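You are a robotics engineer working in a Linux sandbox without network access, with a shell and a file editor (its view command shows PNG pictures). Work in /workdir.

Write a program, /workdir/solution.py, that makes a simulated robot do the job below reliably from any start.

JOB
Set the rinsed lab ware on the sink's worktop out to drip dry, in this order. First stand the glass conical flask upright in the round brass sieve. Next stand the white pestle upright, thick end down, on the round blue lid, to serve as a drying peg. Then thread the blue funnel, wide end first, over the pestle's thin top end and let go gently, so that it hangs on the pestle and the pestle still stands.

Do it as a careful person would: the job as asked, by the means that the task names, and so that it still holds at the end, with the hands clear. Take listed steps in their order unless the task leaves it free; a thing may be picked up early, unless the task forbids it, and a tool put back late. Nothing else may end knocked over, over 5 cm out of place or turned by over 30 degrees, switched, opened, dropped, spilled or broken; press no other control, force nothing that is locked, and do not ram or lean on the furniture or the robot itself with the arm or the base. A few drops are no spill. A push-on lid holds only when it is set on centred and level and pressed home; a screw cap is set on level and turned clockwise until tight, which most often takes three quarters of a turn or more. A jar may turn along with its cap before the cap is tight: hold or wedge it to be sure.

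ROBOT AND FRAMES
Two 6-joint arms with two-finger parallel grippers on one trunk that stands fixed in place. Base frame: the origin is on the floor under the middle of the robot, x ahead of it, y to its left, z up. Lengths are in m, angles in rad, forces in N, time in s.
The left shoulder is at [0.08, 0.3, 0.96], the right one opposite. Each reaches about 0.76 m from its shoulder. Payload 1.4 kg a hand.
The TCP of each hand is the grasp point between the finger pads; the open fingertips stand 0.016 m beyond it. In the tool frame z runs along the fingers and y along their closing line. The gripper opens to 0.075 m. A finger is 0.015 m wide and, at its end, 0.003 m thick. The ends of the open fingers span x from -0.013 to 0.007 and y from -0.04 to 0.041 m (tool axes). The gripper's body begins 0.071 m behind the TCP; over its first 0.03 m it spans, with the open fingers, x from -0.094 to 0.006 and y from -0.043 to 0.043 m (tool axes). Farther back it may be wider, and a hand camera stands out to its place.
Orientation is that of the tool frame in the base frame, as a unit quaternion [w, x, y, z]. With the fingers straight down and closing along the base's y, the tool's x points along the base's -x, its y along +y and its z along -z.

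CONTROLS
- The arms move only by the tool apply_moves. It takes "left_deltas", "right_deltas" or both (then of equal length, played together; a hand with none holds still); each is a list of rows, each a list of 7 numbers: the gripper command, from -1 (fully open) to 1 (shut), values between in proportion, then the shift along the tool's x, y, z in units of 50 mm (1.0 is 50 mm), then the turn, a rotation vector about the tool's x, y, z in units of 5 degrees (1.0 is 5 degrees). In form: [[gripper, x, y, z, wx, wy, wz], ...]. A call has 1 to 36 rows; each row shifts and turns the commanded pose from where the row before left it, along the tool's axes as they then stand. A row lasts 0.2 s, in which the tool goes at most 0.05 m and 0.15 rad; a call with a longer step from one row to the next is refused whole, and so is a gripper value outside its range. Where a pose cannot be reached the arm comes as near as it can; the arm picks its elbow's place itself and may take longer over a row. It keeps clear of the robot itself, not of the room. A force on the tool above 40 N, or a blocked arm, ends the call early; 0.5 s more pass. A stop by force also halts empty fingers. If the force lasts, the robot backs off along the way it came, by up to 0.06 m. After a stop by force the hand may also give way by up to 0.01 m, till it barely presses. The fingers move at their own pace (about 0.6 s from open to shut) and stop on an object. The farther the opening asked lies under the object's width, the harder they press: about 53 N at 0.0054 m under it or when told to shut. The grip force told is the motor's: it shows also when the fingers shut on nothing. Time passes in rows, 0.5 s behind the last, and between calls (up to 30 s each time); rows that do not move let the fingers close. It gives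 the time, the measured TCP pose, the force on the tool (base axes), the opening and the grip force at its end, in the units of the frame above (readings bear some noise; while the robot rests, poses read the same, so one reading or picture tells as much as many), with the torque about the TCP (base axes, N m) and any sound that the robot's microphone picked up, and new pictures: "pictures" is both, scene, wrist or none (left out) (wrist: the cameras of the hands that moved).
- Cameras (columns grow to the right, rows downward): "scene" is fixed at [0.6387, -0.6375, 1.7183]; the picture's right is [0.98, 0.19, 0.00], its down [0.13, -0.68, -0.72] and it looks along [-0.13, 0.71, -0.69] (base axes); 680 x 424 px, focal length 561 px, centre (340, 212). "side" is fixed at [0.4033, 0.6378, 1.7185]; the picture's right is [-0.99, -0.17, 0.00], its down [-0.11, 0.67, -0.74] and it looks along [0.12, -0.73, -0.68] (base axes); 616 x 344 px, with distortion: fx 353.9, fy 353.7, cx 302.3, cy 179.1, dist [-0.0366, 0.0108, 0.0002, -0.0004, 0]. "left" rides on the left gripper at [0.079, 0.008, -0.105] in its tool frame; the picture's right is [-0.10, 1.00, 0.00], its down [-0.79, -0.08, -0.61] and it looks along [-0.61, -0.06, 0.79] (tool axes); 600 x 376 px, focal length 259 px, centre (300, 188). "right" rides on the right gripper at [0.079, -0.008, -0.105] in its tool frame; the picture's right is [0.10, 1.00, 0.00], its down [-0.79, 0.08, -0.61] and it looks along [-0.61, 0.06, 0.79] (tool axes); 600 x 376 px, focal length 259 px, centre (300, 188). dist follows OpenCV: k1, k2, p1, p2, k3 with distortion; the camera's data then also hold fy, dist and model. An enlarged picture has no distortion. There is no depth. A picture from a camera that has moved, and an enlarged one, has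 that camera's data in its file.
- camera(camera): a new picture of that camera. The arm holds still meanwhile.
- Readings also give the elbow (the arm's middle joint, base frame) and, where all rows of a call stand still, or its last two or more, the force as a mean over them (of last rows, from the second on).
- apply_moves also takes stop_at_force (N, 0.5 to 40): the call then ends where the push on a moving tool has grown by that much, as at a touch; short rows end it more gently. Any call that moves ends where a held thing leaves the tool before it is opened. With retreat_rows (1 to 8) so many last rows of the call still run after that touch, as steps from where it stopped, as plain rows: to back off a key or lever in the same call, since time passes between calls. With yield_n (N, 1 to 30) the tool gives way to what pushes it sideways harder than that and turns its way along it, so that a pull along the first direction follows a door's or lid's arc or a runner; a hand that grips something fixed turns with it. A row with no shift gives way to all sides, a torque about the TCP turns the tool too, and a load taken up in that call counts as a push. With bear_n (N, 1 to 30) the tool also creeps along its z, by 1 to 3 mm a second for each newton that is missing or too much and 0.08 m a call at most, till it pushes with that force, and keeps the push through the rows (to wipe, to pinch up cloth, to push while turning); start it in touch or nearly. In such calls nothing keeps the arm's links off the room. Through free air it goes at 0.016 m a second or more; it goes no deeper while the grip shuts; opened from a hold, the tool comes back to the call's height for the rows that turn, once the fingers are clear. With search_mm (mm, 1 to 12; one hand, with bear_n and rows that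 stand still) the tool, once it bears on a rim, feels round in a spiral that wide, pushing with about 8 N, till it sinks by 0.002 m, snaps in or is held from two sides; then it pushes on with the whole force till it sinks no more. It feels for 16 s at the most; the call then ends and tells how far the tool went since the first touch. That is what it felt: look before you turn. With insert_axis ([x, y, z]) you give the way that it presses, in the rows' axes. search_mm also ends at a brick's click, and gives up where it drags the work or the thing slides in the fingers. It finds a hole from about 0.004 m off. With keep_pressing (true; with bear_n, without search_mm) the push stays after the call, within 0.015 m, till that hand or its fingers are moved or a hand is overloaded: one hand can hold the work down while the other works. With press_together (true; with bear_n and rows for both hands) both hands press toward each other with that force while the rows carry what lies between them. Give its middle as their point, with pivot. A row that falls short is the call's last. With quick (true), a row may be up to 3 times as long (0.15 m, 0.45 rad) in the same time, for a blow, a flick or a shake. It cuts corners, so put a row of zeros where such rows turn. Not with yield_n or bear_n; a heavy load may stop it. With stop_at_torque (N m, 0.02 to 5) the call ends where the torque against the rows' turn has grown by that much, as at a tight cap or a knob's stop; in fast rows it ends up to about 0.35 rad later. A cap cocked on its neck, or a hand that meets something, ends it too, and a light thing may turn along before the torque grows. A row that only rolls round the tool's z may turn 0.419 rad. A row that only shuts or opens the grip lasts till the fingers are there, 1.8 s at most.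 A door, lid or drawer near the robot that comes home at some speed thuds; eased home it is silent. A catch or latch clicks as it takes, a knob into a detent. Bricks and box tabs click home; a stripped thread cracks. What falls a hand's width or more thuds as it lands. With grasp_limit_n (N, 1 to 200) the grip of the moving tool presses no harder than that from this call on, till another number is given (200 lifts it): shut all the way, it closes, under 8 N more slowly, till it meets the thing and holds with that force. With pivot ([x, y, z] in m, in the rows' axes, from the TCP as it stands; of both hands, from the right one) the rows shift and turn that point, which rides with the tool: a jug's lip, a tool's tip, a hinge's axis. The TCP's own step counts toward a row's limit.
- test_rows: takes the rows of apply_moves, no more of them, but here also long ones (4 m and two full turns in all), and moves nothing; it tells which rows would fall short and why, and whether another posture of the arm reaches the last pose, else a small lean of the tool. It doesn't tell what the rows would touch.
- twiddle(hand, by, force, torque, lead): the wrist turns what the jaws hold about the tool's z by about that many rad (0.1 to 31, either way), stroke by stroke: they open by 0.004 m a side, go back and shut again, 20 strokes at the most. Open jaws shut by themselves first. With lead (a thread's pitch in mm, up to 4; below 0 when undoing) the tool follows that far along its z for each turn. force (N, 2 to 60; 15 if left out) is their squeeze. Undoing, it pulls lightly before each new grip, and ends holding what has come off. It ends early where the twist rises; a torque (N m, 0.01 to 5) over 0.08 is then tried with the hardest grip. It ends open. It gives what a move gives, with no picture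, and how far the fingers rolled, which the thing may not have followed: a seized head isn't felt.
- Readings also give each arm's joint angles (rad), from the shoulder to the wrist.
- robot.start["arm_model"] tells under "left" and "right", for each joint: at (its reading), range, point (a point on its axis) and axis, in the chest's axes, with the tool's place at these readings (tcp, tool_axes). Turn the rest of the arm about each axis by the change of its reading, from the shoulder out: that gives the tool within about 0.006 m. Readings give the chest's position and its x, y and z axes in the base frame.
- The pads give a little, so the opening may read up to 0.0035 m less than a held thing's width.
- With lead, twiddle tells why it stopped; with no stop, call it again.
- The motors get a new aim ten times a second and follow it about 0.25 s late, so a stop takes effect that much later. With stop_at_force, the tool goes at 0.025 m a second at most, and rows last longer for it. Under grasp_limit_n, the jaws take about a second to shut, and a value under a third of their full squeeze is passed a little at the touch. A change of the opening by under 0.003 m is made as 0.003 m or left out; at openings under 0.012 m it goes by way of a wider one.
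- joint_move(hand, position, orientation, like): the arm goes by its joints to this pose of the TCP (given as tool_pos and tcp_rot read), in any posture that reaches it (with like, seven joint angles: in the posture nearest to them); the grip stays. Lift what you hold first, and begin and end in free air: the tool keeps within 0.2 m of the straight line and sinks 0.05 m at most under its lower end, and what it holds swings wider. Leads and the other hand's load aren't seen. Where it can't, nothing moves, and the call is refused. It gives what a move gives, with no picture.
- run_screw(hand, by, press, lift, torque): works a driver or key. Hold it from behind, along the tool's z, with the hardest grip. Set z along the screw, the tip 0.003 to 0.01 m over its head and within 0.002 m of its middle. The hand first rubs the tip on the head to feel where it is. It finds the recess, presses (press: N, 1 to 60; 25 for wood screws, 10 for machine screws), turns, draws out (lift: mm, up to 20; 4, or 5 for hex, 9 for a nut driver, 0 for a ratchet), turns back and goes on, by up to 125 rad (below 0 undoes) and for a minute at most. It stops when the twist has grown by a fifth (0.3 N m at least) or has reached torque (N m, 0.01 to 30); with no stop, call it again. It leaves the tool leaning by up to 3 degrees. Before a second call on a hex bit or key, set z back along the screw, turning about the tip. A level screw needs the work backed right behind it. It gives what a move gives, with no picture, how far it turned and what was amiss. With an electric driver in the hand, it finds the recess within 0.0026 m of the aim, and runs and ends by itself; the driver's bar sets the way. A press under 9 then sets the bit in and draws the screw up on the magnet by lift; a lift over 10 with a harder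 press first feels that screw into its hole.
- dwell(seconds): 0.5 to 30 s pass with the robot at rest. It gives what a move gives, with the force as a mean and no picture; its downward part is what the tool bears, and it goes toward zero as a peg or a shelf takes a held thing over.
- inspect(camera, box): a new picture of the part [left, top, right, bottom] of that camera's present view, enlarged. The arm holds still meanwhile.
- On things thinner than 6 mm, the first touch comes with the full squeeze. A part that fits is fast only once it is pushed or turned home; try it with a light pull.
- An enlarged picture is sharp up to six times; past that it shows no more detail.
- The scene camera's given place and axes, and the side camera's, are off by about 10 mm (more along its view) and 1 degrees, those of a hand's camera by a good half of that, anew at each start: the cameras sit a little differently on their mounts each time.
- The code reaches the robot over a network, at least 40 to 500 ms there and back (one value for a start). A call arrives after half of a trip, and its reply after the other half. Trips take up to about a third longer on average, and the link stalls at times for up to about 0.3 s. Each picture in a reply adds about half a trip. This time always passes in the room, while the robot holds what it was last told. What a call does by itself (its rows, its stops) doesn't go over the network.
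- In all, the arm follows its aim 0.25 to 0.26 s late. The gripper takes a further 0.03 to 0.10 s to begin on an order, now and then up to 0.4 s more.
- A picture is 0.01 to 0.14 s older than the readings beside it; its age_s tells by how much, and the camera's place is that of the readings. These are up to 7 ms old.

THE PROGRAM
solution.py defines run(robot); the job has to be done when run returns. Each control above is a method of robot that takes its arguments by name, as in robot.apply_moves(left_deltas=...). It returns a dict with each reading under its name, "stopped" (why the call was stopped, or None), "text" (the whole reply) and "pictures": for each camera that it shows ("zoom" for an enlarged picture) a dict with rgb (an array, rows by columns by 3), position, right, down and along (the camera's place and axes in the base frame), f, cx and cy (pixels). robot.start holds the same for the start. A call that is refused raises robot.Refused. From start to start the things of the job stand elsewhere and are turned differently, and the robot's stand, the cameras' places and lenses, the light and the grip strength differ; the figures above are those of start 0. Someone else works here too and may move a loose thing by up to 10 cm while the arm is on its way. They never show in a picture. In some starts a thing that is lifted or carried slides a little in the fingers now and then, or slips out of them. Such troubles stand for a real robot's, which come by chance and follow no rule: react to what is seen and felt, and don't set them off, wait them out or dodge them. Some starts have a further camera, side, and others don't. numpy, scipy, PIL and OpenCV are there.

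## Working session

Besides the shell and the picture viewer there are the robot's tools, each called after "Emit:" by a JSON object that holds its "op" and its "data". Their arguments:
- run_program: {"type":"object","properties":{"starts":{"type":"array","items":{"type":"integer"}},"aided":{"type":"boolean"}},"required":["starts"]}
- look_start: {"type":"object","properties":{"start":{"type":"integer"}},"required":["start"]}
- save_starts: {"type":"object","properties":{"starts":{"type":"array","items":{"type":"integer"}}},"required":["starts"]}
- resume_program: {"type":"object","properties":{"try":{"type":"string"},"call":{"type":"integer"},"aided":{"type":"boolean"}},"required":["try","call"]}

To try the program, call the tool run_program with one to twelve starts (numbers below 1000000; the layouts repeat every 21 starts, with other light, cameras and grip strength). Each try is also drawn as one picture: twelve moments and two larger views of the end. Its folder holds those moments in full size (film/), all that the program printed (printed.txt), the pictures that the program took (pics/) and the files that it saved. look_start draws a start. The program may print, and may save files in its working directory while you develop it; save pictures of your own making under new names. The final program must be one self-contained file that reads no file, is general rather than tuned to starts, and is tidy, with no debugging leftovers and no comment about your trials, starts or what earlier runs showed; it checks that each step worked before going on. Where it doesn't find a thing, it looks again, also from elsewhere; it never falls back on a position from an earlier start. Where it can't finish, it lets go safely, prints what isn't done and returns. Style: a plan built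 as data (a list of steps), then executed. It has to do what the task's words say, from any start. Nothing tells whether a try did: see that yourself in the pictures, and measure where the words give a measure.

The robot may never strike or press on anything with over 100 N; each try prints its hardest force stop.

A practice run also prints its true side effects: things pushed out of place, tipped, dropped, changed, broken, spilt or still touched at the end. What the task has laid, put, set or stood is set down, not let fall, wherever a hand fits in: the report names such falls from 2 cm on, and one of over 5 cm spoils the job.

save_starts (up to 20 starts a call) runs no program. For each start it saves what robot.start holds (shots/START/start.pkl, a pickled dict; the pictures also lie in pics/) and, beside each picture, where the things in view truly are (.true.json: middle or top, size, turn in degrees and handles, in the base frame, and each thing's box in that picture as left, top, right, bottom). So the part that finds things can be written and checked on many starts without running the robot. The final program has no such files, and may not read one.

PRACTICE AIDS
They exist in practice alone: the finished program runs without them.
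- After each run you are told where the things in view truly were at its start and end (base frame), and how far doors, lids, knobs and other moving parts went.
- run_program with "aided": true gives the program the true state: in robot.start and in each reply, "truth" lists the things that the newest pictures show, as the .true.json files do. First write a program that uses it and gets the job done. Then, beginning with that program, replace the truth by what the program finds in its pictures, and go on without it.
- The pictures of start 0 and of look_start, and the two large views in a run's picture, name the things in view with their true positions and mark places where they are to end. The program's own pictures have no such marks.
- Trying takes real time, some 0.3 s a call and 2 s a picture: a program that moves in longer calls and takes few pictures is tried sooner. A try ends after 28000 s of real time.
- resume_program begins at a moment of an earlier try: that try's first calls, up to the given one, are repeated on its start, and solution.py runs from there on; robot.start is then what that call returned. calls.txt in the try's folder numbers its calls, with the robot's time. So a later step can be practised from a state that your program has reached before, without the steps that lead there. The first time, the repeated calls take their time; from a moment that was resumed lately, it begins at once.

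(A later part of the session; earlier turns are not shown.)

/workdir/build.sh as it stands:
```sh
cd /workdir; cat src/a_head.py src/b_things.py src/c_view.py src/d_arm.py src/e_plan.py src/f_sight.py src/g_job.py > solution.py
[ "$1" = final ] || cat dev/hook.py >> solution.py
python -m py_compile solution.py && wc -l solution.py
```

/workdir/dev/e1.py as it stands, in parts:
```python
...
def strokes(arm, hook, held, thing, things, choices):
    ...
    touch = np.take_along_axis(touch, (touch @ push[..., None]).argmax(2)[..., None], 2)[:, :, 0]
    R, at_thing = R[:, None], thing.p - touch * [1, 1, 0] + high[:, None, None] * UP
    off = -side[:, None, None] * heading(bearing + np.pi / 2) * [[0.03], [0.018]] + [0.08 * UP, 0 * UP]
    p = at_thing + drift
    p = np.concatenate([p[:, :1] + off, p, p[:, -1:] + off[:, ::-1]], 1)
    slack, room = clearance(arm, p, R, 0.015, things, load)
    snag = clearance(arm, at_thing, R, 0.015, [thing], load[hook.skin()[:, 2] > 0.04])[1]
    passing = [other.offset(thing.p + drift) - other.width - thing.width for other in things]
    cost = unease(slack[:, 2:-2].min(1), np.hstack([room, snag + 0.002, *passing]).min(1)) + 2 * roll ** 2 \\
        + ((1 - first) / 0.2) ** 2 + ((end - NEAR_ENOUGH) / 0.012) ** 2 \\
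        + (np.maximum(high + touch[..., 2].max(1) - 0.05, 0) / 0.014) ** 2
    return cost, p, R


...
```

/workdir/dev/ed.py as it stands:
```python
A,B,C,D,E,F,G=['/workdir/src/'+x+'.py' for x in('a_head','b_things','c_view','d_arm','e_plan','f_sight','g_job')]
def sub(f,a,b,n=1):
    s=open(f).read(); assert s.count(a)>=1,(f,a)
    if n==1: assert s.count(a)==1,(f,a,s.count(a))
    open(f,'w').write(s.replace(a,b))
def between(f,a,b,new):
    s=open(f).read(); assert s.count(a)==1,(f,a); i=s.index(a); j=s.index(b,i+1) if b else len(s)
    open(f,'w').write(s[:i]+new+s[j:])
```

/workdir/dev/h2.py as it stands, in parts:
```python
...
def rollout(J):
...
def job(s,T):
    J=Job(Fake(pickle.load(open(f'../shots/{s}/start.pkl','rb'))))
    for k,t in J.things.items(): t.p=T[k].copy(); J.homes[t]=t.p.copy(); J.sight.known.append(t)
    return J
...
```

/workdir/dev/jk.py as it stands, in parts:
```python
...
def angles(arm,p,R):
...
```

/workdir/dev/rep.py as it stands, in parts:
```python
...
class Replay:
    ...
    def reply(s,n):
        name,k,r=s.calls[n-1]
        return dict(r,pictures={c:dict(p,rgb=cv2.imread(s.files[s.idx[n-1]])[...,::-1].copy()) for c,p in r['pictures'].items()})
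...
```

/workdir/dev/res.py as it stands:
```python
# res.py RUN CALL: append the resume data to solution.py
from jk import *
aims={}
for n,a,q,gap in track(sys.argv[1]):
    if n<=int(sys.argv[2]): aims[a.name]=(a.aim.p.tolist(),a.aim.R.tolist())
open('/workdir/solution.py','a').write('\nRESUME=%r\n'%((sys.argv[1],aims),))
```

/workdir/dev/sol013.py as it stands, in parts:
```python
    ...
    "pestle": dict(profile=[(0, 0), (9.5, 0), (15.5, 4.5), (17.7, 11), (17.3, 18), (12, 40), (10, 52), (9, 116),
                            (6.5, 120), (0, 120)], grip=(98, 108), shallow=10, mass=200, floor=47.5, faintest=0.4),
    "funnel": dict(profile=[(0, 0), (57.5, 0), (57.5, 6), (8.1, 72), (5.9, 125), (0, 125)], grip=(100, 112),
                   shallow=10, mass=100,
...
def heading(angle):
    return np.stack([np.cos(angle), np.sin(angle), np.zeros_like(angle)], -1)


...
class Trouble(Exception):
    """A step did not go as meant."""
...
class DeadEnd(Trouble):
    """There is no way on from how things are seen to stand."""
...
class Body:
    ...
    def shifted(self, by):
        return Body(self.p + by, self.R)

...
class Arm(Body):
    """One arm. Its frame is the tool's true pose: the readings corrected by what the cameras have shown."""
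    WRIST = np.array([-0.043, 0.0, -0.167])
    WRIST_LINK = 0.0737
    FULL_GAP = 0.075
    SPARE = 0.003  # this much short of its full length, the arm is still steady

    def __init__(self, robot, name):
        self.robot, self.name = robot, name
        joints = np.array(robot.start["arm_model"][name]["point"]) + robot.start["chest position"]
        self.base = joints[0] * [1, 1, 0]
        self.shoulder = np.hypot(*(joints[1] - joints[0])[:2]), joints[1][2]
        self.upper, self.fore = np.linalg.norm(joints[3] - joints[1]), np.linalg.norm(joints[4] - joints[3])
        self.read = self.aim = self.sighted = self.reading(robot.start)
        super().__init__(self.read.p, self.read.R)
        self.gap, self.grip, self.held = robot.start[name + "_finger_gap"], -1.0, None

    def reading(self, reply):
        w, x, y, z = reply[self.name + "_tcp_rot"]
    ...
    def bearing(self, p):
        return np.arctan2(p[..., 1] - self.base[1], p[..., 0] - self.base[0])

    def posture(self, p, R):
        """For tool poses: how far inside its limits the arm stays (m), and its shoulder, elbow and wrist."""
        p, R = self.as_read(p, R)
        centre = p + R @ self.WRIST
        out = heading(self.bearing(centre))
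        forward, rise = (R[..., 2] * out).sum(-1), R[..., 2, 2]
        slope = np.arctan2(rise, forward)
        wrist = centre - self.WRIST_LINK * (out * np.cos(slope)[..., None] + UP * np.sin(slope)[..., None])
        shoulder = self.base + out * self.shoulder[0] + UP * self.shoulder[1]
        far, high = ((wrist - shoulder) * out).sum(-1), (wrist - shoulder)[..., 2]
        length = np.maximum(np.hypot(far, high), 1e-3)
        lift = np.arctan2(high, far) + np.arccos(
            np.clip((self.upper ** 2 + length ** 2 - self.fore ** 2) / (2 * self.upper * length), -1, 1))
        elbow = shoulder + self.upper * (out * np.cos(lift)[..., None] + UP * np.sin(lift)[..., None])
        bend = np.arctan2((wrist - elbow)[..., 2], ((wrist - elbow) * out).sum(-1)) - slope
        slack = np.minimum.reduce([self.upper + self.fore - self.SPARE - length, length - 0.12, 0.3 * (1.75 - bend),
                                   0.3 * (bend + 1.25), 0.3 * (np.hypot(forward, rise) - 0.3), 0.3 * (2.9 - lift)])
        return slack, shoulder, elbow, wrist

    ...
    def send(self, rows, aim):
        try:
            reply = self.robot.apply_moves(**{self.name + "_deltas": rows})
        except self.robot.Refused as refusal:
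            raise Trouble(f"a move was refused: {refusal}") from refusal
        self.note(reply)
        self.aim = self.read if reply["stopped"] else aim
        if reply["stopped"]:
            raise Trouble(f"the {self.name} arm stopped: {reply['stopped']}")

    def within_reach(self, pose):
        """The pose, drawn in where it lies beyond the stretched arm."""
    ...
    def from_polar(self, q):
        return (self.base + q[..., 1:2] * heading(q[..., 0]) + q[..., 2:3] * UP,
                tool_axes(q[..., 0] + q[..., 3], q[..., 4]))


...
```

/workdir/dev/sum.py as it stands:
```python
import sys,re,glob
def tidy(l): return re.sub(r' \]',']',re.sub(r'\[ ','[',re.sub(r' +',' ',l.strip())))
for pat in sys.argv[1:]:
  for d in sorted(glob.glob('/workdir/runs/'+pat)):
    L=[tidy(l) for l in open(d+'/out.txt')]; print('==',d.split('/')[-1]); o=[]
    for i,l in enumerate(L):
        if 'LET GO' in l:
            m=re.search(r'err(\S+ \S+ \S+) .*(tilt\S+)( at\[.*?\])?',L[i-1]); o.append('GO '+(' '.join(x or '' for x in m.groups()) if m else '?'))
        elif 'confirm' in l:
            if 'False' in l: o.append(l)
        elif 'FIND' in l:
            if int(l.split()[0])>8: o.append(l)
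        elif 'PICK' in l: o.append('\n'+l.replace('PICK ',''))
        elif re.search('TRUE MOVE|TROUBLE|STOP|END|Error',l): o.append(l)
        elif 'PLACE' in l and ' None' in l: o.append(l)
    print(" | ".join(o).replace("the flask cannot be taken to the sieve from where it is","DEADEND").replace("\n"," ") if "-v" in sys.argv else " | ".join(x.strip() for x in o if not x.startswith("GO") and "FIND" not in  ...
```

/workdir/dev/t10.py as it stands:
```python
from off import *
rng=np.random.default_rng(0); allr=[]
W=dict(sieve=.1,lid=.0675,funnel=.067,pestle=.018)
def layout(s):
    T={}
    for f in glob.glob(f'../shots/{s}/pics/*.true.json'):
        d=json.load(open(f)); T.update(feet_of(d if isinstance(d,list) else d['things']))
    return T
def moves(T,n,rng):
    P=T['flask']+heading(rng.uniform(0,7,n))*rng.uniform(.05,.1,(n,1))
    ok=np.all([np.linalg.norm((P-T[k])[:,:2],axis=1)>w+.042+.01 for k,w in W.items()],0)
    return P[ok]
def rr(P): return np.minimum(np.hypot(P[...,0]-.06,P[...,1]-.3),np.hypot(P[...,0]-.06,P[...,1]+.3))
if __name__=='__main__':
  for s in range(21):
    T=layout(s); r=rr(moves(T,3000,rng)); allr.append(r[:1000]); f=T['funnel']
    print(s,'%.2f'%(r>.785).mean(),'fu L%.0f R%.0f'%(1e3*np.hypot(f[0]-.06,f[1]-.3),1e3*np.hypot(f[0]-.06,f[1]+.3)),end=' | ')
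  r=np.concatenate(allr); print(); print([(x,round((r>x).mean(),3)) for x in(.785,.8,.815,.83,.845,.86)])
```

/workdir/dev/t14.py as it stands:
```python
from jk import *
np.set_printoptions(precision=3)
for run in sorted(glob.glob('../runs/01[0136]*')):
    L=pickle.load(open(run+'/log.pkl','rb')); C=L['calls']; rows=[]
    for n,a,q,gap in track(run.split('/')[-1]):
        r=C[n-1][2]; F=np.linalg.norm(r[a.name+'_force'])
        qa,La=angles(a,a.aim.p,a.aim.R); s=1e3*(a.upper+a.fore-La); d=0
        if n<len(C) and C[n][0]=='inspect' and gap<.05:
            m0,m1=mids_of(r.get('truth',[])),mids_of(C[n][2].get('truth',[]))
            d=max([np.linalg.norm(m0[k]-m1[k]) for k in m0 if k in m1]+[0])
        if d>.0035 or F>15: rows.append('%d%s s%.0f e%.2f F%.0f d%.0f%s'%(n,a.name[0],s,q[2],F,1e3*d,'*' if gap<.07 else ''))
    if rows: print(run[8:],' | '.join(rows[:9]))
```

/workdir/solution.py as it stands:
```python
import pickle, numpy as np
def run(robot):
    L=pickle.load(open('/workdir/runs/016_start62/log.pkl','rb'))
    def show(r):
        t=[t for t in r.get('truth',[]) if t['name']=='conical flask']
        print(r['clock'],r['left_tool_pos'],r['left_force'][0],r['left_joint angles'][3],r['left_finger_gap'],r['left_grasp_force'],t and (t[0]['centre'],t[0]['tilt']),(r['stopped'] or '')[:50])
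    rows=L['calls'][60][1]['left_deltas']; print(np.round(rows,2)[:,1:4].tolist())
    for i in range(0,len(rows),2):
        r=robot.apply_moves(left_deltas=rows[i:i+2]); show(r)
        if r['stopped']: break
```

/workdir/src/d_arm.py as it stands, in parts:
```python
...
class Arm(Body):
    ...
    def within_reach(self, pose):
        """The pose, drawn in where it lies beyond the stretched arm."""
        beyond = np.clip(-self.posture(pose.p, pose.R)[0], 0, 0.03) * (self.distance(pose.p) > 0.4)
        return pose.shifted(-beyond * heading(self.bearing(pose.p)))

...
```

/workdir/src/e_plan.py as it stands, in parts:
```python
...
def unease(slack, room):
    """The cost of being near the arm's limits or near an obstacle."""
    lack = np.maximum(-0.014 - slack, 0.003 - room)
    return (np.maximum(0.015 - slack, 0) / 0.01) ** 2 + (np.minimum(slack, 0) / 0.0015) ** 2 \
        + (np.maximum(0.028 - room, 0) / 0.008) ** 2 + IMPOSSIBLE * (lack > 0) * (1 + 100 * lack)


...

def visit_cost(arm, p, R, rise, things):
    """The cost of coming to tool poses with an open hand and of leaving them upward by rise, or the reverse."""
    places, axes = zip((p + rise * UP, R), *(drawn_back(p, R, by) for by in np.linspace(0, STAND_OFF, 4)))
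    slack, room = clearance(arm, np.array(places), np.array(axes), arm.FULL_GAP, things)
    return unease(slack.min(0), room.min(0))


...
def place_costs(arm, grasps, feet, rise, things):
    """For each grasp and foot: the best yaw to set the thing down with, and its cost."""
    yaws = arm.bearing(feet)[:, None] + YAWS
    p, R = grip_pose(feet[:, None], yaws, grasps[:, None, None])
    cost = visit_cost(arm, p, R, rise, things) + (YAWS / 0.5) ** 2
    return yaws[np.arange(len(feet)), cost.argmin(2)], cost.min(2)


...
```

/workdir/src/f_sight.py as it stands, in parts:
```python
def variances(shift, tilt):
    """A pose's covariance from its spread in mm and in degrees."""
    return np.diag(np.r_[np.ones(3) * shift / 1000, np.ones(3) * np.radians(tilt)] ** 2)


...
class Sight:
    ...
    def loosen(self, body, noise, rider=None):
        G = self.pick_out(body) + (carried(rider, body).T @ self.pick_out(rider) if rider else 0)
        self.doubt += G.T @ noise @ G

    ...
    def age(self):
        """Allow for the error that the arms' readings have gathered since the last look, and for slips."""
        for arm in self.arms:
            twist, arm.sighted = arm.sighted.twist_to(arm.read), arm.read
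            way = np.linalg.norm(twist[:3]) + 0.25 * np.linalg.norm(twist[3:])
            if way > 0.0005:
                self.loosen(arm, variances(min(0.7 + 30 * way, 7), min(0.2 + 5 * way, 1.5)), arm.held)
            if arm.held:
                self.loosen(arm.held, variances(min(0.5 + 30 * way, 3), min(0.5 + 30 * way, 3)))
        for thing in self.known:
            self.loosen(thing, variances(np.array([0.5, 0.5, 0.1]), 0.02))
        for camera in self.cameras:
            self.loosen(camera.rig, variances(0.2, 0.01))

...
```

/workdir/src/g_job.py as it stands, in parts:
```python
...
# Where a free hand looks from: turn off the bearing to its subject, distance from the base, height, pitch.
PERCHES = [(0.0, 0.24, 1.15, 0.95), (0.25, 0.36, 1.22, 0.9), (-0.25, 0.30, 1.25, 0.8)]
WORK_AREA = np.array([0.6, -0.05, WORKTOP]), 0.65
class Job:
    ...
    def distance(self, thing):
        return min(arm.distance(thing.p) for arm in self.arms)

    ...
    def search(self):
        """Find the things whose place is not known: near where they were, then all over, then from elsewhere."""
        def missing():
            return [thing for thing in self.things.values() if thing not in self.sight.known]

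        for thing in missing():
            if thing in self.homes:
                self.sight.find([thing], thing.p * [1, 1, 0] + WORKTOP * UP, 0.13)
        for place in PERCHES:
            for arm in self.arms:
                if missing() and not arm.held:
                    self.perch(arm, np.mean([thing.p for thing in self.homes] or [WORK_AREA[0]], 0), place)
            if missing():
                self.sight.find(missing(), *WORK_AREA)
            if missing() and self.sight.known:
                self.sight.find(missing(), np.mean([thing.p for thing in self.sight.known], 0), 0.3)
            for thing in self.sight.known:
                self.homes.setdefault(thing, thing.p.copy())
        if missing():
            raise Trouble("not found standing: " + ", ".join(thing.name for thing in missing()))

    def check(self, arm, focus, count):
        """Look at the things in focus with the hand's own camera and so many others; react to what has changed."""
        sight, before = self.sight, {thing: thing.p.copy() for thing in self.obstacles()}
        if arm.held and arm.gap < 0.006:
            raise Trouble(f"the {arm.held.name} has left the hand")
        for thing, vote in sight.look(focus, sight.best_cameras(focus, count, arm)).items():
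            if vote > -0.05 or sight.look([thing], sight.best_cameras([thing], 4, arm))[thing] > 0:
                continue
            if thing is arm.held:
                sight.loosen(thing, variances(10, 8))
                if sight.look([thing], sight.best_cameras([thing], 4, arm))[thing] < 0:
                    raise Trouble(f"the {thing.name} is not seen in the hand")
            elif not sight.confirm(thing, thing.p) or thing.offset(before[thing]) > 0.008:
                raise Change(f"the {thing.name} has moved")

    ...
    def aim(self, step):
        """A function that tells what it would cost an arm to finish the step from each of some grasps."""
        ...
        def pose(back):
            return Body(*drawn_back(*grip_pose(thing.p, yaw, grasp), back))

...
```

```bash
cd /workdir/dev; cat > /tmp/p.py <<'EOF'
from h2 import *
J=job(20,layout(20)); a=J.arms[0]
for aside,far,z,pitch in PERCHES+[(0.25,0.30,1.2,0.85),(-0.25,0.28,1.22,0.7),(0,0.24,1.15,1.05),(0,.24,1.0,1.4)]:
    p,R=a.from_polar(np.array([aside,far,z,-aside,pitch,0])); from jk import angles
    q,L=angles(a,p,R); print((aside,far,z,pitch),a.posture(p,R)[0].round(4),q,round(a.upper+a.fore-L,4))
EOF
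cp /tmp/p.py p1.py; python p1.py; python jk.py 016_start62 76 90
```

```text
(0.0, 0.24, 1.15, 0.95) 0.0348 [0.    1.881 1.197 1.634 0.    0.   ] 0.0896
(0.25, 0.36, 1.22, 0.9) -0.0893 [ 0.309  1.124  0.     2.048 -0.19   0.245] -0.012
(-0.25, 0.3, 1.25, 0.8) -0.0996 [-0.347  1.305  0.054  2.082  0.239 -0.254] 0.0002
(0.25, 0.3, 1.2, 0.85) 0.0112 [ 0.336  1.613  0.779  1.713 -0.219  0.256] 0.0386
(-0.25, 0.28, 1.22, 0.7) 0.0449 [-0.384  1.776  0.913  1.6    0.291 -0.255] 0.0529
(0, 0.24, 1.15, 1.05) 0.0005 [0.    1.783 1.085 1.748 0.    0.   ] 0.0741
(0, 0.24, 1.0, 1.4) 0.0785 [0.    1.684 1.596 1.488 0.    0.   ] 0.1556
78 l aim [ 0.113  1.13   0.     2.068 -0.229  0.244] lead [  36. -293. -564.  305.  -18.   33.] chk [ 0.001  1.577 -0.228  0.237  1.15   0.002] -17.2
79 r aim [ 1.008  1.112  0.     2.04  -0.185  0.22 ] lead [  60. -291. -544.  275.  -41.   42.] chk [ 1.893  1.577 -0.229  0.235  1.57   0.354] -15.6
88 l aim [-0.542  1.301  0.     2.124  0.195 -0.26 ] lead [ 106. -365. -732.  377.  -72.   67.] chk [-0.001  1.576 -0.231  0.238  2.102 -0.002] -1.4
89 r aim [ 0.371  1.268  0.     2.102  0.228 -0.266] lead [ 112. -336. -679.  339.  -76.   71.] chk [ 0.518  1.576 -0.233  0.238  1.571 -0.675] -1.6
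```

```bash
cd /workdir/dev; python - <<'EOF'
import pickle,glob,re,collections
L=pickle.load(open('../runs/016_start62/log.pkl','rb'))
for n in (78,): 
    r=L['calls'][n-1][2]; print([k for k in r if not k.startswith(('left','right'))]); print(r['text'][r['text'].index('chest axes'):][:700])
c=collections.Counter()
for run in glob.glob('../runs/01[0-6]*/log.pkl'):
    for name,k,r in pickle.load(open(run,'rb'))['calls']:
        if name=='apply_moves':
            for l in r['text'][r['text'].index('chest axes'):].split('\n')[1:]: c[re.sub(r'[-\d.]+','#',l)[:200]]+=1
for k,v in c.most_common(14): print(v,k)
EOF
```

```text
['stopped', 'text', 'clock', 'chest position', 'chest axes', 'truth', 'pictures']
chest axes: [[1.0, 0.0, 0.0], [0.0, 1.0, 0.0], [0.0, 0.0, 1.0]]
90 stops so far: #, the hardest at # N
8 stopped in row # (left hand): the force on the tool passed its limit at # N (the readings are from after the stop); the commanded pose is now the measured one
4 stopped in row # (left hand): the held thing left the tool; the commanded pose is now the measured one
1 stopped in row # (right hand): the held thing left the tool; the commanded pose is now the measured one
```

```bash
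cd /workdir/dev; cat > e2.py <<'EOF'
from ed import *
sub(A,'grip=(98, 108), shallow=10, mass=200','grip=(80, 94, 108), shallow=10, mass=200')
sub(A,'grip=(100, 112),','grip=(88, 100, 112),')
sub(D,'''    SPARE = 0.003  # this much short of its full length, the arm is still steady
''','''    LADEN = 0.004  # how much more of its length it spares when it carries something
''')
sub(D,'''        self.gap, self.grip, self.held = robot.start[name + "_finger_gap"], -1.0, None
''','''        self.gap, self.grip, self.held = robot.start[name + "_finger_gap"], -1.0, None
        self.spare = 0.003  # nearer than this to its full length, the arm is unsteady
''')
sub(D,'self.fore - self.SPARE - length','self.fore - self.spare - length')
sub(D,'''        if reply["stopped"]:
            raise Trouble(f"the {self.name} arm stopped''','''        if reply["stopped"]:
            if "force" in reply["stopped"] and self.posture(aim.p, aim.R)[0] < 2 * self.LADEN:
                self.spare += 0.004
            raise Trouble(f"the {self.name} arm stopped''')
sub(D,'''        beyond = np.clip(-self.posture(pose.p, pose.R)[0], 0, 0.03) * (self.distance(pose.p) > 0.4)
        return pose.shifted(-beyond * heading(self.bearing(pose.p)))''','''        beyond = np.clip((self.LADEN if self.held else 0) - self.posture(pose.p, pose.R)[0], 0, 0.03)
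        return pose.shifted(-beyond * heading(self.bearing(pose.p))) if self.distance(pose.p) > 0.4 else pose''')
sub(E,'def visit_cost(arm, p, R, rise, things):','def visit_cost(arm, p, R, rise, things, spare=0):')
sub(E,'return unease(slack.min(0), room.min(0))','return unease(slack.min(0) - spare, room.min(0))')
sub(E,'cost = visit_cost(arm, p, R, rise, things) +','cost = visit_cost(arm, p, R, rise, things, arm.LADEN) +')
sub(E,'unease(slack[:, 2:-2].min(1), np.hstack([room, snag + 0.002, *passing]).min(1)) + 2 * roll ** 2 \\\n        + ((1','unease(slack[:, 2:-2].min(1) - arm.LADEN, np.hstack([room, snag + 0.002, *passing]).min(1)) \\\n        + 2 * roll ** 2 + ((1')
sub(F,'self.loosen(arm.held, variances(min(0.5 + 30 * way, 3), min(0.5 + 30 * way, 3)))','slip = min(0.5 + 30 * way, 3)\n                self.loosen(arm.held, variances(np.array([slip, slip, min(0.5 + 300 * way ** 1.1, 12)]), slip))')
sub(F,'min(0.5 + 300 * way ** 1.1, 12)','max(slip, min(400 * way - 3, 12))')
sub(G,'sight.loosen(thing, variances(10, 8))','sight.loosen(thing, variances(np.array([6, 6, 20]), 6))')
sub(G,'(0.25, 0.36, 1.22, 0.9), (-0.25, 0.30, 1.25, 0.8)','(0.25, 0.30, 1.18, 0.75), (-0.25, 0.28, 1.22, 0.7)')
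sub(G,'raise Trouble("not found standing','raise DeadEnd("not found standing')
EOF
python e2.py; sed -i 's/a.SPARE/a.spare/g' exp_tail.py; python p1.py | head -3; grep -n "slip" ../src/f_sight.py; cd ..; sh build.sh; cd dev; python res.py 016_start66 45; (timeout 400 python - <<'EOF'
from h2 import *
for s in range(21):
    J=job(s,layout(s)); t0=time.time(); o=[]
    ch=J.choose
    def c(t,a,arms):
        r=ch(t,a,arms); o.append('%s%s p%.0f h%.0f d%.0f'%(t.name[:2],r[0].name[0],np.degrees(r[1][0]),*(r[1][1:]*1e3))); return r
    J.choose=c; x=rollout(J); print(s,' '.join(o),[y for y in x if 'REL' in y or 'FAIL' in y or 'HOOK' in y or not y.startswith('fl')],'%.0fs'%(time.time()-t0))
EOF
)
```

```text
(0.0, 0.24, 1.15, 0.95) 0.0348 [0.    1.881 1.197 1.634 0.    0.   ] 0.0896
(0.25, 0.3, 1.18, 0.75) 0.0734 [ 0.359  1.786  1.102  1.467 -0.26   0.25 ] 0.0764
(-0.25, 0.28, 1.22, 0.7) 0.0449 [-0.384  1.776  0.913  1.6    0.291 -0.255] 0.0529
53:        """Allow for the error that the arms' readings have gathered since the last look, and for slips."""
60:                slip = min(0.5 + 30 * way, 3)
61:                self.loosen(arm.held, variances(np.array([slip, slip, max(slip, min(400 * way - 3, 12))]), slip))
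1404 solution.py
0 fll p4 h122 d-2 per p26 h80 d-2 fur p20 h88 d-2 [] 0s
1 fll p-8 h132 d9 per p33 h94 d-2 fur p20 h88 d-2 [] 0s
2 fll p8 h122 d3 pel p26 h80 d-2 ful p20 h88 d-2 [] 0s
3 fll p-8 h132 d9 per p20 h80 d-2 fur p20 h88 d-2 [] 0s
4 flr p14 h132 d-2 fll p0 h132 d3 per p33 h80 d-2 fur p20 h88 d-2 ['flR698 p14 d-2 c999 RELAY'] 3s
5 fll p-8 h132 d9 per p4 h108 d6 ful p20 h88 d-2 [] 0s
6 flr p-4 h132 d-2 per p26 h80 d-2 fur p20 h88 d-2 [] 0s
7 fll p20 h122 d-2 pel p26 h80 d-2 ful p20 h88 d-2 [] 0s
8 fll p26 h122 d-2 per p33 h80 d-2 fur p20 h88 d-2 [] 0s
9 flr p-4 h132 d-2 fll p8 h122 d-2 per p26 h80 d-2 fur p20 h88 d-2 ['flR747 p-4 d-2 c999 RELAY'] 9s
10 fll p-8 h132 d9 pel p14 h94 d-2 ful p20 h88 d-2 [] 0s
11 flr p8 h122 d-2 per p8 h108 d2 fur p20 h88 d-2 [] 0s
12 flr p0 h122 d14 fll p4 h122 d-2 per p26 h80 d-2 fur p20 h88 d-2 ['flR772 p0 d14 c999 RELAY'] 12s
13 fll p8 h122 d-2 pel p26 h80 d-2 ful p20 h88 d-2 [] 0s
14 fll p20 h122 d-2 pel p33 h80 d-2 ful p20 h88 d-2 [] 1s
15 fll p14 h122 d-2 pel p26 h80 d-2 ful p20 h88 d-2 [] 0s
16 fll p14 h122 d-2 per p26 h80 d-2 fur p20 h88 d-2 [] 0s
17 flr p-4 h122 d3 per p26 h80 d-2 fur p20 h88 d-2 [] 0s
18 fll p4 h122 d-2 per p8 h108 d2 fur p20 h88 d-2 [] 0s
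19 fll p-12 h132 d9 per p8 h108 d2 fur p20 h88 d-2 [] 0s
20 fll p0 h122 d9 pel p33 h80 d-2 ful p20 h88 d-2 [] 0s
```

```bash
cd /workdir; sh build.sh
```

```text
1404 solution.py
```

Emit:
{"op": "run_program", "data": {"starts": [66,76,87,97,83,82,68,72,73,74,75,67], "aided": true}}

```text
start 66: the program ran to its end; ended at 466 s after 405 calls; force stops 0; side effects: none; picture: runs/024_start66/film.png
truly, at the start (base frame, m): conical flask middle [0.773, 0.102, 0.982], turned 68.0 degrees; test sieve middle [0.572, 0.192, 0.937], turned -95.0 degrees; porcelain pestle middle [0.731, -0.077, 0.97], turned -95.0 degrees; quicklime tub lid middle [0.593, -0.03, 0.916], turned -180.0 degrees; funnel middle [0.568, -0.208, 0.972], turned 44.0 degrees
truly, at the end (base frame, m): conical flask middle [0.557, 0.193, 0.994], turned 103.0 degrees; test sieve middle [0.572, 0.192, 0.937], turned -95.0 degrees; porcelain pestle middle [0.595, -0.031, 0.974], turned -85.0 degrees; quicklime tub lid middle [0.594, -0.03, 0.916], turned 180.0 degrees; funnel middle [0.599, -0.022, 1.025], turned 63.0 degrees
truly, parts that move: lime remover bottle trigger turns from 0 (shut) to 20 (open) degrees: -0 at the start, -0 to -0 on the way, -0 at the end; tap spout turns from 0 (shut) to 60 (open) degrees: 0 at the start, 0 to 0 on the way, 0 at the end; tap lever turns from 0 (shut) to 40 (open) degrees: -0 at the start, -0 to -0 on the way, -0 at the end
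the flask has moved
the flask cannot be taken to where it is needed

start 76: the program ran to its end; ended at 273 s after 244 calls; force stops 0; side effects: none; picture: runs/024_start76/film.png
truly, at the start (base frame, m): conical flask middle [0.775, 0.184, 0.982], turned -162.0 degrees; test sieve middle [0.716, 0.486, 0.935], turned 135.0 degrees; porcelain pestle middle [0.618, 0.106, 0.97], turned -143.0 degrees; quicklime tub lid middle [0.602, 0.319, 0.916], turned -143.0 degrees; funnel middle [0.44, 0.248, 0.972], turned -125.0 degrees
truly, at the end (base frame, m): conical flask middle [0.702, 0.482, 0.992], turned -142.0 degrees; test sieve middle [0.716, 0.486, 0.935], turned 135.0 degrees; porcelain pestle middle [0.602, 0.319, 0.974], turned -131.0 degrees; quicklime tub lid middle [0.602, 0.318, 0.916], turned -143.0 degrees; funnel middle [0.598, 0.31, 1.026], turned -116.0 degrees
truly, parts that move: lime remover bottle trigger turns from 0 (shut) to 20 (open) degrees: -0 at the start, -0 to -0 on the way, -0 at the end

start 87: the program ran to its end; ended at 269 s after 281 calls; force stops 0; side effects: none; picture: runs/024_start87/film.png
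truly, at the start (base frame, m): conical flask middle [0.773, 0.102, 0.982], turned 68.0 degrees; test sieve middle [0.572, 0.192, 0.937], turned -95.0 degrees; porcelain pestle middle [0.731, -0.077, 0.97], turned -95.0 degrees; quicklime tub lid middle [0.593, -0.03, 0.916], turned -180.0 degrees; funnel middle [0.568, -0.208, 0.972], turned 44.0 degrees
truly, at the end (base frame, m): conical flask middle [0.543, 0.199, 0.994], turned 39.0 degrees; test sieve middle [0.572, 0.192, 0.937], turned -95.0 degrees; porcelain pestle middle [0.595, -0.028, 0.974], turned -89.0 degrees; quicklime tub lid middle [0.594, -0.029, 0.916], turned 180.0 degrees; funnel middle [0.6, -0.019, 1.026], turned 62.0 degrees
truly, parts that move: lime remover bottle trigger turns from 0 (shut) to 20 (open) degrees: -0 at the start, -0 to -0 on the way, -0 at the end

start 97: the program ran to its end; ended at 210 s after 244 calls; force stops 0; side effects: none; picture: runs/024_start97/film.png
truly, at the start (base frame, m): conical flask middle [0.775, 0.184, 0.982], turned -162.0 degrees; test sieve middle [0.716, 0.486, 0.935], turned 135.0 degrees; porcelain pestle middle [0.618, 0.106, 0.97], turned -143.0 degrees; quicklime tub lid middle [0.602, 0.319, 0.916], turned -143.0 degrees; funnel middle [0.44, 0.248, 0.972], turned -125.0 degrees
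truly, at the end (base frame, m): conical flask middle [0.706, 0.484, 0.992], turned -136.0 degrees; test sieve middle [0.716, 0.486, 0.935], turned 135.0 degrees; porcelain pestle middle [0.603, 0.318, 0.974], turned -131.0 degrees; quicklime tub lid middle [0.603, 0.319, 0.916], turned -143.0 degrees; funnel middle [0.599, 0.309, 1.026], turned -115.0 degrees
truly, parts that move: lime remover bottle trigger turns from 0 (shut) to 20 (open) degrees: -0 at the start, -0 to -0 on the way, -0 at the end

start 83: the program ran to its end; ended at 257 s after 236 calls; force stops 0; side effects: none; picture: runs/024_start83/film.png
truly, at the start (base frame, m): conical flask middle [0.805, 0.15, 0.982], turned 113.0 degrees; test sieve middle [0.749, 0.352, 0.937], turned -127.0 degrees; porcelain pestle middle [0.517, -0.054, 0.97], turned -177.0 degrees; quicklime tub lid middle [0.546, 0.256, 0.916], turned 131.0 degrees; funnel middle [0.448, 0.058, 0.972], turned -23.0 degrees; lime remover bottle middle [0.682, -0.181, 1.045], turned 135.0 degrees; lime remover bottle trigger middle [0.708, -0.207, 1.135], turned to -0.0 degrees (shut 0.0, open 20.0); cupboard door middle [0.493, 0.3, 0.515], turned to 0.0 degrees (shut 0.0, open 94.0)
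truly, at the end (base frame, m): conical flask middle [0.735, 0.352, 0.994], turned 137.0 degrees; test sieve middle [0.749, 0.352, 0.937], turned -127.0 degrees; porcelain pestle middle [0.549, 0.257, 0.974], turned -163.0 degrees; quicklime tub lid middle [0.547, 0.255, 0.916], turned 131.0 degrees; funnel middle [0.559, 0.257, 1.026], turned 4.0 degrees
truly, parts that move: lime remover bottle trigger turns from 0 (shut) to 20 (open) degrees: -0 at the start, -0 to -0 on the way, -0 at the end; cupboard door turns from 0 (shut) to 94 (open) degrees: 0 at the start, 0 to 0 on the way, 0 at the end; tap lever turns from 0 (shut) to 40 (open) degrees: -0 at the start, -0 to -0 on the way, -0 at the end

start 82: the program ran to its end; ended at 318 s after 353 calls; force stops 0; side effects: none; picture: runs/024_start82/film.png
truly, at the start (base frame, m): conical flask middle [0.784, 0.025, 0.982], turned 75.0 degrees; test sieve middle [0.57, 0.193, 0.937], turned -97.0 degrees; porcelain pestle middle [0.777, -0.129, 0.97], turned -123.0 degrees; quicklime tub lid middle [0.573, -0.03, 0.916], turned -180.0 degrees; funnel middle [0.661, -0.227, 0.972], turned -172.0 degrees
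truly, at the end (base frame, m): conical flask middle [0.556, 0.195, 0.994], turned 81.0 degrees; test sieve middle [0.57, 0.193, 0.937], turned -97.0 degrees; porcelain pestle middle [0.577, -0.031, 0.974], turned -99.0 degrees; quicklime tub lid middle [0.573, -0.03, 0.916], turned -180.0 degrees; funnel middle [0.568, -0.036, 1.026], turned -151.0 degrees
truly, parts that move: lime remover bottle trigger turns from 0 (shut) to 20 (open) degrees: -0 at the start, -0 to -0 on the way, -0 at the end

start 68: the program ran to its end; ended at 313 s after 316 calls; force stops 0; side effects: none; picture: runs/024_start68/film.png
truly, at the start (base frame, m): conical flask middle [0.807, 0.125, 0.982], turned -48.0 degrees; test sieve middle [0.618, 0.28, 0.937], turned 2.0 degrees; porcelain pestle middle [0.792, -0.116, 0.97], turned 104.0 degrees; quicklime tub lid middle [0.628, 0.081, 0.916], turned 178.0 degrees; funnel middle [0.604, -0.086, 0.972], turned -171.0 degrees
truly, at the end (base frame, m): conical flask middle [0.621, 0.278, 0.994], turned -45.0 degrees; test sieve middle [0.618, 0.28, 0.937], turned 2.0 degrees; porcelain pestle middle [0.624, 0.08, 0.974], turned 123.0 degrees; quicklime tub lid middle [0.624, 0.081, 0.916], turned 179.0 degrees; funnel middle [0.615, 0.077, 1.025], turned -158.0 degrees
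truly, parts that move: lime remover bottle trigger turns from 0 (shut) to 20 (open) degrees: -0 at the start, -0 to -0 on the way, -0 at the end
the flask has moved
the left arm stopped: stopped in row 6 (left hand): the held thing left the tool; the commanded pose is now the measured one

start 72: the program ran to its end; ended at 366 s after 321 calls; force stops 0; side effects: none; picture: runs/024_start72/film.png
truly, at the start (base frame, m): conical flask middle [0.789, -0.137, 0.982], turned -117.0 degrees; test sieve middle [0.757, 0.141, 0.935], turned -53.0 degrees; porcelain pestle middle [0.646, -0.233, 0.97], turned -64.0 degrees; quicklime tub lid middle [0.606, -0.002, 0.916], turned 135.0 degrees; funnel middle [0.464, -0.084, 0.972], turned -59.0 degrees; lime remover bottle middle [0.748, -0.398, 1.045], turned 135.0 degrees
truly, at the end (base frame, m): conical flask middle [0.746, 0.144, 0.992], turned -78.0 degrees; test sieve middle [0.757, 0.141, 0.935], turned -53.0 degrees; porcelain pestle middle [0.613, -0.005, 0.974], turned -21.0 degrees; quicklime tub lid middle [0.606, -0.002, 0.916], turned 135.0 degrees; funnel middle [0.618, -0.014, 1.026], turned -61.0 degrees
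truly, parts that move: lime remover bottle trigger turns from 0 (shut) to 20 (open) degrees: -0 at the start, -0 to -0 on the way, -0 at the end

start 73: the program ran to its end; ended at 200 s after 252 calls; force stops 0; side effects: none; picture: runs/024_start73/film.png
truly, at the start (base frame, m): conical flask middle [0.831, 0.216, 0.982], turned 99.0 degrees; test sieve middle [0.721, 0.396, 0.937], turned 135.0 degrees; porcelain pestle middle [0.747, 0.096, 0.97], turned 139.0 degrees; quicklime tub lid middle [0.561, 0.25, 0.916], turned -128.0 degrees; funnel middle [0.512, 0.034, 0.972], turned 123.0 degrees; lime remover bottle middle [0.736, -0.128, 1.045], turned 135.0 degrees; cupboard door middle [0.493, 0.3, 0.515], turned to 0.0 degrees (shut 0.0, open 94.0)
truly, at the end (base frame, m): conical flask middle [0.691, 0.393, 0.994], turned 114.0 degrees; test sieve middle [0.721, 0.396, 0.937], turned 135.0 degrees; porcelain pestle middle [0.564, 0.249, 0.974], turned 148.0 degrees; quicklime tub lid middle [0.562, 0.249, 0.916], turned -128.0 degrees; funnel middle [0.556, 0.254, 1.025], turned 149.0 degrees
truly, parts that move: cupboard door turns from 0 (shut) to 94 (open) degrees: 0 at the start, 0 to 0 on the way, 0 at the end; lime remover bottle trigger turns from 0 (shut) to 20 (open) degrees: -0 at the start, -0 to -0 on the way, -0 at the end; tap lever turns from 0 (shut) to 40 (open) degrees: -0 at the start, -0 to -0 on the way, -0 at the end; tap spout turns from 0 (shut) to 60 (open) degrees: 0 at the start, 0 to 0 on the way, 0 at the end

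start 74: the program ran to its end; ended at 274 s after 269 calls; force stops 0; side effects: none; picture: runs/024_start74/film.png
truly, at the start (base frame, m): conical flask middle [0.706, -0.014, 0.982], turned 3.0 degrees; test sieve middle [0.545, 0.2, 0.935], turned -180.0 degrees; porcelain pestle middle [0.75, -0.097, 0.97], turned -176.0 degrees; quicklime tub lid middle [0.526, -0.024, 0.916], turned 95.0 degrees; funnel middle [0.635, -0.193, 0.972], turned -98.0 degrees
truly, at the end (base frame, m): conical flask middle [0.516, 0.207, 0.992], turned 14.0 degrees; test sieve middle [0.545, 0.2, 0.935], turned -180.0 degrees; porcelain pestle middle [0.527, -0.024, 0.974], turned -142.0 degrees; quicklime tub lid middle [0.526, -0.024, 0.916], turned 95.0 degrees; funnel middle [0.528, -0.034, 1.026], turned -80.0 degrees
truly, parts that move: lime remover bottle trigger turns from 0 (shut) to 20 (open) degrees: -0 at the start, -0 to -0 on the way, -0 at the end
the flask has moved

start 75: the program ran to its end; ended at 430 s after 320 calls; force stops 0; side effects: none; picture: runs/024_start75/film.png
truly, at the start (base frame, m): conical flask middle [0.828, -0.218, 0.982], turned 117.0 degrees; test sieve middle [0.76, 0.094, 0.935], turned 89.0 degrees; porcelain pestle middle [0.599, -0.257, 0.97], turned -158.0 degrees; quicklime tub lid middle [0.541, -0.05, 0.916], turned -33.0 degrees; funnel middle [0.467, -0.197, 0.972], turned 135.0 degrees
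truly, at the end (base frame, m): conical flask middle [0.747, 0.098, 0.992], turned 134.0 degrees; test sieve middle [0.76, 0.094, 0.935], turned 89.0 degrees; porcelain pestle middle [0.543, -0.05, 0.974], turned -155.0 degrees; quicklime tub lid middle [0.542, -0.05, 0.916], turned -33.0 degrees; funnel middle [0.535, -0.045, 1.025], turned 149.0 degrees
truly, parts that move: lime remover bottle trigger turns from 0 (shut) to 20 (open) degrees: -0 at the start, -0 to -0 on the way, -0 at the end

start 67: the program ran to its end; ended at 441 s after 334 calls; force stops 0; side effects: none; picture: runs/024_start67/film.png
truly, at the start (base frame, m): conical flask middle [0.752, -0.21, 0.982], turned 36.0 degrees; test sieve middle [0.734, 0.115, 0.935], turned 135.0 degrees; porcelain pestle middle [0.673, -0.175, 0.97], turned -132.0 degrees; quicklime tub lid middle [0.607, -0.013, 0.916], turned 135.0 degrees; funnel middle [0.526, -0.2, 0.972], turned -163.0 degrees; lime remover bottle middle [0.748, -0.409, 1.045], turned 135.0 degrees
truly, at the end (base frame, m): conical flask middle [0.72, 0.118, 0.992], turned 42.0 degrees; test sieve middle [0.734, 0.115, 0.935], turned 135.0 degrees; porcelain pestle middle [0.61, -0.012, 0.974], turned -136.0 degrees; quicklime tub lid middle [0.608, -0.012, 0.916], turned 135.0 degrees; funnel middle [0.601, -0.018, 1.026], turned -146.0 degrees
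truly, parts that move: lime remover bottle trigger turns from 0 (shut) to 20 (open) degrees: -0 at the start, -0 to -0 on the way, -0 at the end
```

```bash
cd /workdir; sed -i 's/^for pat in/def short(x): return re.sub(r"stopped in row (\\d+) \\(\\w+ hand\\): the (force|held)[^;]*; the commanded pose is now the measured one",r"\\2@\\1",x)\nfor pat in/; s/L=\[tidy(l) for/L=[short(tidy(l)) for/' dev/sum.py; python dev/sum.py -v '024*' | sed -E 's/[0-9]+ TRUE MOVE flask \[[^]]*\] tilt 0 to (\[[^]]*\]) hands \[[^]]*\]/mv\1/g; s/\. / /g; s/END sim.*//' | cut -c1-900; cd dev; sed -i "s/glob.glob('..\/runs\/01\[0136\]\*')/glob.glob('..\/runs\/'+sys.argv[1])/; s/F>15/F>22/" t14.py; python t14.py '024*'
```

```text
== 024_start66
 30 flask left r0.743 pitch-8 [122 14.] yaw32 | mv[813 135 982.] | 53 TROUBLE the flask has moved | 53 TROUBLE the flask cannot be taken to where it is needed | 53 FIND ['flask'] 0.13 |  61 funnel left r0.722 pitch14 [112 -2.] yaw0 | mv[811 143 982.] | mv[806 153 982.] | mv[802 159 982.] | mv[797 167 982.] | 132 PLACE funnel None gap14.7 [12.9 121.2 -5.3] cost25 | GO [-0.3 -1.8 0.5] tilt0.1/0  |  177 flask left r0.749 pitch-4 [122 8.7] yaw-32 | GO [0.5 0.8 -0.3] tilt0.1/0  at[-14.7 2.5 0.2] |  256 pestle right r0.703 pitch14 [108 -2.] yaw0 | GO [0.1 0 -1.] tilt0.5/1  at[0.7 0.2 0.] |  327 funnel right r0.508 pitch20 [88 -2.] yaw0 | GO [0.2 -0.4 0.7] tilt0.0/0  at[-0.4 -1.4 2.7] | 405 
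== 024_start67
 30 flask right r0.699 pitch14 [132 -2.] yaw0 | 64 PLACE flask None gap35.9 [13.9 130.3 -3.1] cost37 | GO [0.7 -0.4 -1.] tilt0.3/0  | mv[698 -95 982.] |  112 flask left r0.754 pitch0 [132 3.3] yaw0 | GO [-0.2 0.7 -0.5] tilt0.3/1  at[-14 4.3 0.] |  178 pestle right r0.626 pitch33 [80 -2.] yaw20 | GO [-0.6 -0 -2.4] tilt0.5/1  at[1.8 0.3 -1.4] |  255 funnel right r0.486 pitch20 [88 -2.] yaw0 | GO [0.7 -0 0.4] tilt0.4/0  at[0.3 -0.2 2.4] | 334 
== 024_start68
 30 flask left r0.773 pitch-8 [132 8.7] yaw10 | mv[778 71 982.] | 53 TROUBLE the flask has moved |  53 flask left r0.760 pitch0 [132 3.3] yaw0 | 82 STOP held@6 None | 82 TROUBLE the left arm stopped: held@6 | GO ? | 85 FIND ['flask'] 0.13 |  93 flask left r0.704 pitch14 [122 -2.] yaw10 | GO [0.1 0.5 -0.] tilt1.0/1  at[3.3 -0.7 0.5] |  161 pestle right r0.762 pitch0 [108 6.] yaw0 | GO [-0.2 -0.3 -2.5] tilt0.1/0  at[-0.2 -0.3 -1.5] |  238 funnel left r0.681 pitch20 [88 -2.] yaw0 | GO [0.5 -0.9 1.1] tilt0.9/1  at[1.6 -1.6 3.1] | 316 
== 024_start72
 30 flask right r0.751 pitch-4 [132 3.3] yaw0 | 61 PLACE flask None gap36.4 [-4.7 136.6 4.5] cost30 | GO [-0 -0.3 -0.1] tilt0.6/1  |  101 flask left r0.708 pitch8 [122 -2.] yaw0 | GO [-0.2 -0.4 0.7] tilt0.8/1  at[-12.2 3.7 1.2] |  173 pestle right r0.592 pitch26 [80 -2.] yaw0 | GO [1 -0.8 -2.1] tilt0.3/1  at[7.3 -2.7 -1.1] |  242 funnel right r0.461 pitch20 [88 -2.] yaw0 | GO [0.3 -0.1 2.2] tilt0.3/0  at[0.7 -0.3 4.2] | 321 
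== 024_start73
 30 flask left r0.773 pitch-4 [122 14.] yaw0 | GO [-0.6 0.2 0.7] tilt0.5/0  at[-29.1 -1.9 0.2] |  108 pestle left r0.714 pitch14 [94 2.] yaw0 | GO [0.1 -0.6 -0.5] tilt0.9/1  at[2.1 0.2 0.5] |  174 funnel left r0.529 pitch20 [88 -2.] yaw0 | GO [-0.3 0.3 1.1] tilt0.7/1  at[1.1 -0.7 3.1] | 252 
== 024_start74
 29 flask right r0.715 pitch8 [122 -2.] yaw0 | mv[778 2 982.] | 52 confirm flask False [714.1 -11.7 909.7] true [778 2 982.] | 52 TROUBLE the flask has moved | 52 FIND ['flask'] 0.13 |  60 flask left r0.785 pitch-12 [132 14.] yaw0 | GO [-0.5 -0.3 -0.7] tilt0.4/0  at[-29.3 6.2 -0.2] |  130 pestle right r0.727 pitch8 [108 2.] yaw-20 | GO [0.4 -1 -2.3] tilt0.2/1  at[0.4 0.2 -1.3] |  196 funnel right r0.596 pitch20 [88 -2.] yaw0 | GO [-0.3 0.6 0.5] tilt0.4/0  at[0.3 0.7 2.5] | 269 
== 024_start75
 30 flask right r0.779 pitch0 [132 14.] yaw10 | 61 PLACE flask None gap34.8 [0.3 120.6 14.7] cost35 | GO [-0.1 0.1 -0.6] tilt0.5/1  |  94 flask left r0.731 pitch4 [122 -2.] yaw-10 | GO [0.4 0.6 -0.3] tilt0.2/1  at[-14.3 4.7 1.2] |  168 pestle right r0.546 pitch26 [80 -2.] yaw20 | GO [0.6 -0.6 -2.5] tilt0.5/1  at[1 0.7 -1.5] |  232 funnel right r0.431 pitch20 [88 -2.] yaw0 | GO [1.3 1.6 3.5] tilt2.2/3  at[3.8 1.9 5.5] | 320 
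== 024_start76
 30 flask left r0.726 pitch8 [122 -2.] yaw0 | GO [0.3 0.7 -0.5] tilt0.1/1  at[-13.6 -3.2 0.] |  102 pestle left r0.593 pitch26 [80 -2.] yaw0 | GO [-0.3 0.7 -2.3] tilt0.3/1  at[0.4 0.5 -1.3] |  169 funnel left r0.388 pitch20 [88 -2.] yaw0 | GO [0.5 0.1 1.1] tilt0.4/0  at[1.1 0.3 3.1] | 244 
== 024_start82
 30 funnel right r0.622 pitch33 [112 -2.] yaw0 | mv[772 33 982.] | mv[760 41 982.] | mv[749 43 982.] | mv[737 46 982.] | mv[725 48 982.] | 99 PLACE funnel None gap15.1 [32.9 113.2 -7.6] cost25 | GO [-1.3 -2.1 0.9] tilt0.2/0  |  142 flask left r0.723 pitch8 [122 3.3] yaw20 | GO [-0.3 0.1 -0.4] tilt0.3/0  at[-14.1 2.7 0.1] |  211 pestle right r0.746 pitch8 [108 6.] yaw-10 | GO [-0.3 -0.2 -0.9] tilt0.8/1  at[2.3 0.4 0.1] |  278 funnel right r0.620 pitch20 [88 -2.] yaw0 | GO [0.2 -0.3 0.7] tilt0.2/0  at[0 -0.3 2.7] | 353 
== 024_start83
 30 flask left r0.757 pitch0 [122 8.7] yaw0 | GO [-0.1 -0.1 0.5] tilt0.6/1  at[-13.5 0.6 0.] |  95 pestle left r0.579 pitch33 [80 -2.] yaw20 | GO [-0.8 -0.3 -2.1] tilt0.6/1  at[1.8 1.7 -1.1] |  165 funnel left r0.447 pitch20 [88 -2.] yaw0 | GO [1.1 -0.4 2.2] tilt1.0/1  at[3.2 -1.4 4.2] | 236 
== 024_start87
 30 flask left r0.744 pitch14 [122 14.] yaw0 | GO [-1.1 0.2 0.4] tilt0.5/0  at[-28.5 7.9 -0.1] |  127 pestle right r0.714 pitch14 [94 -2.] yaw0 | GO [0.2 -0.6 -2.3] tilt0.5/1  at[0.6 1.6 -1.3] |  205 funnel right r0.514 pitch20 [88 -2.] yaw0 | GO [0.9 -1 0.9] tilt0.4/0  at[1.7 -1.8 2.9] | 281 
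== 024_start97
 30 flask left r0.736 pitch8 [122 -2.] yaw0 | GO [0.6 0 2.3] tilt1.4/3  at[-10.7 -0.3 3.9] | mv[706 484 992.] |  104 pestle left r0.603 pitch26 [80 -2.] yaw0 | GO [-0.2 -0.2 -2.2] tilt0.4/0  at[0.2 -0.2 -1.2] |  170 funnel left r0.398 pitch20 [88 -2.] yaw0 | GO [-0.1 -0.9 0.2] tilt0.1/0  at[0.3 -0.8 2.2] | 244 
024_start66 106l s16 e0.76 F15 d16* | 143l s9 e0.62 F16 d13* | 209l s14 e0.68 F20 d4*
```

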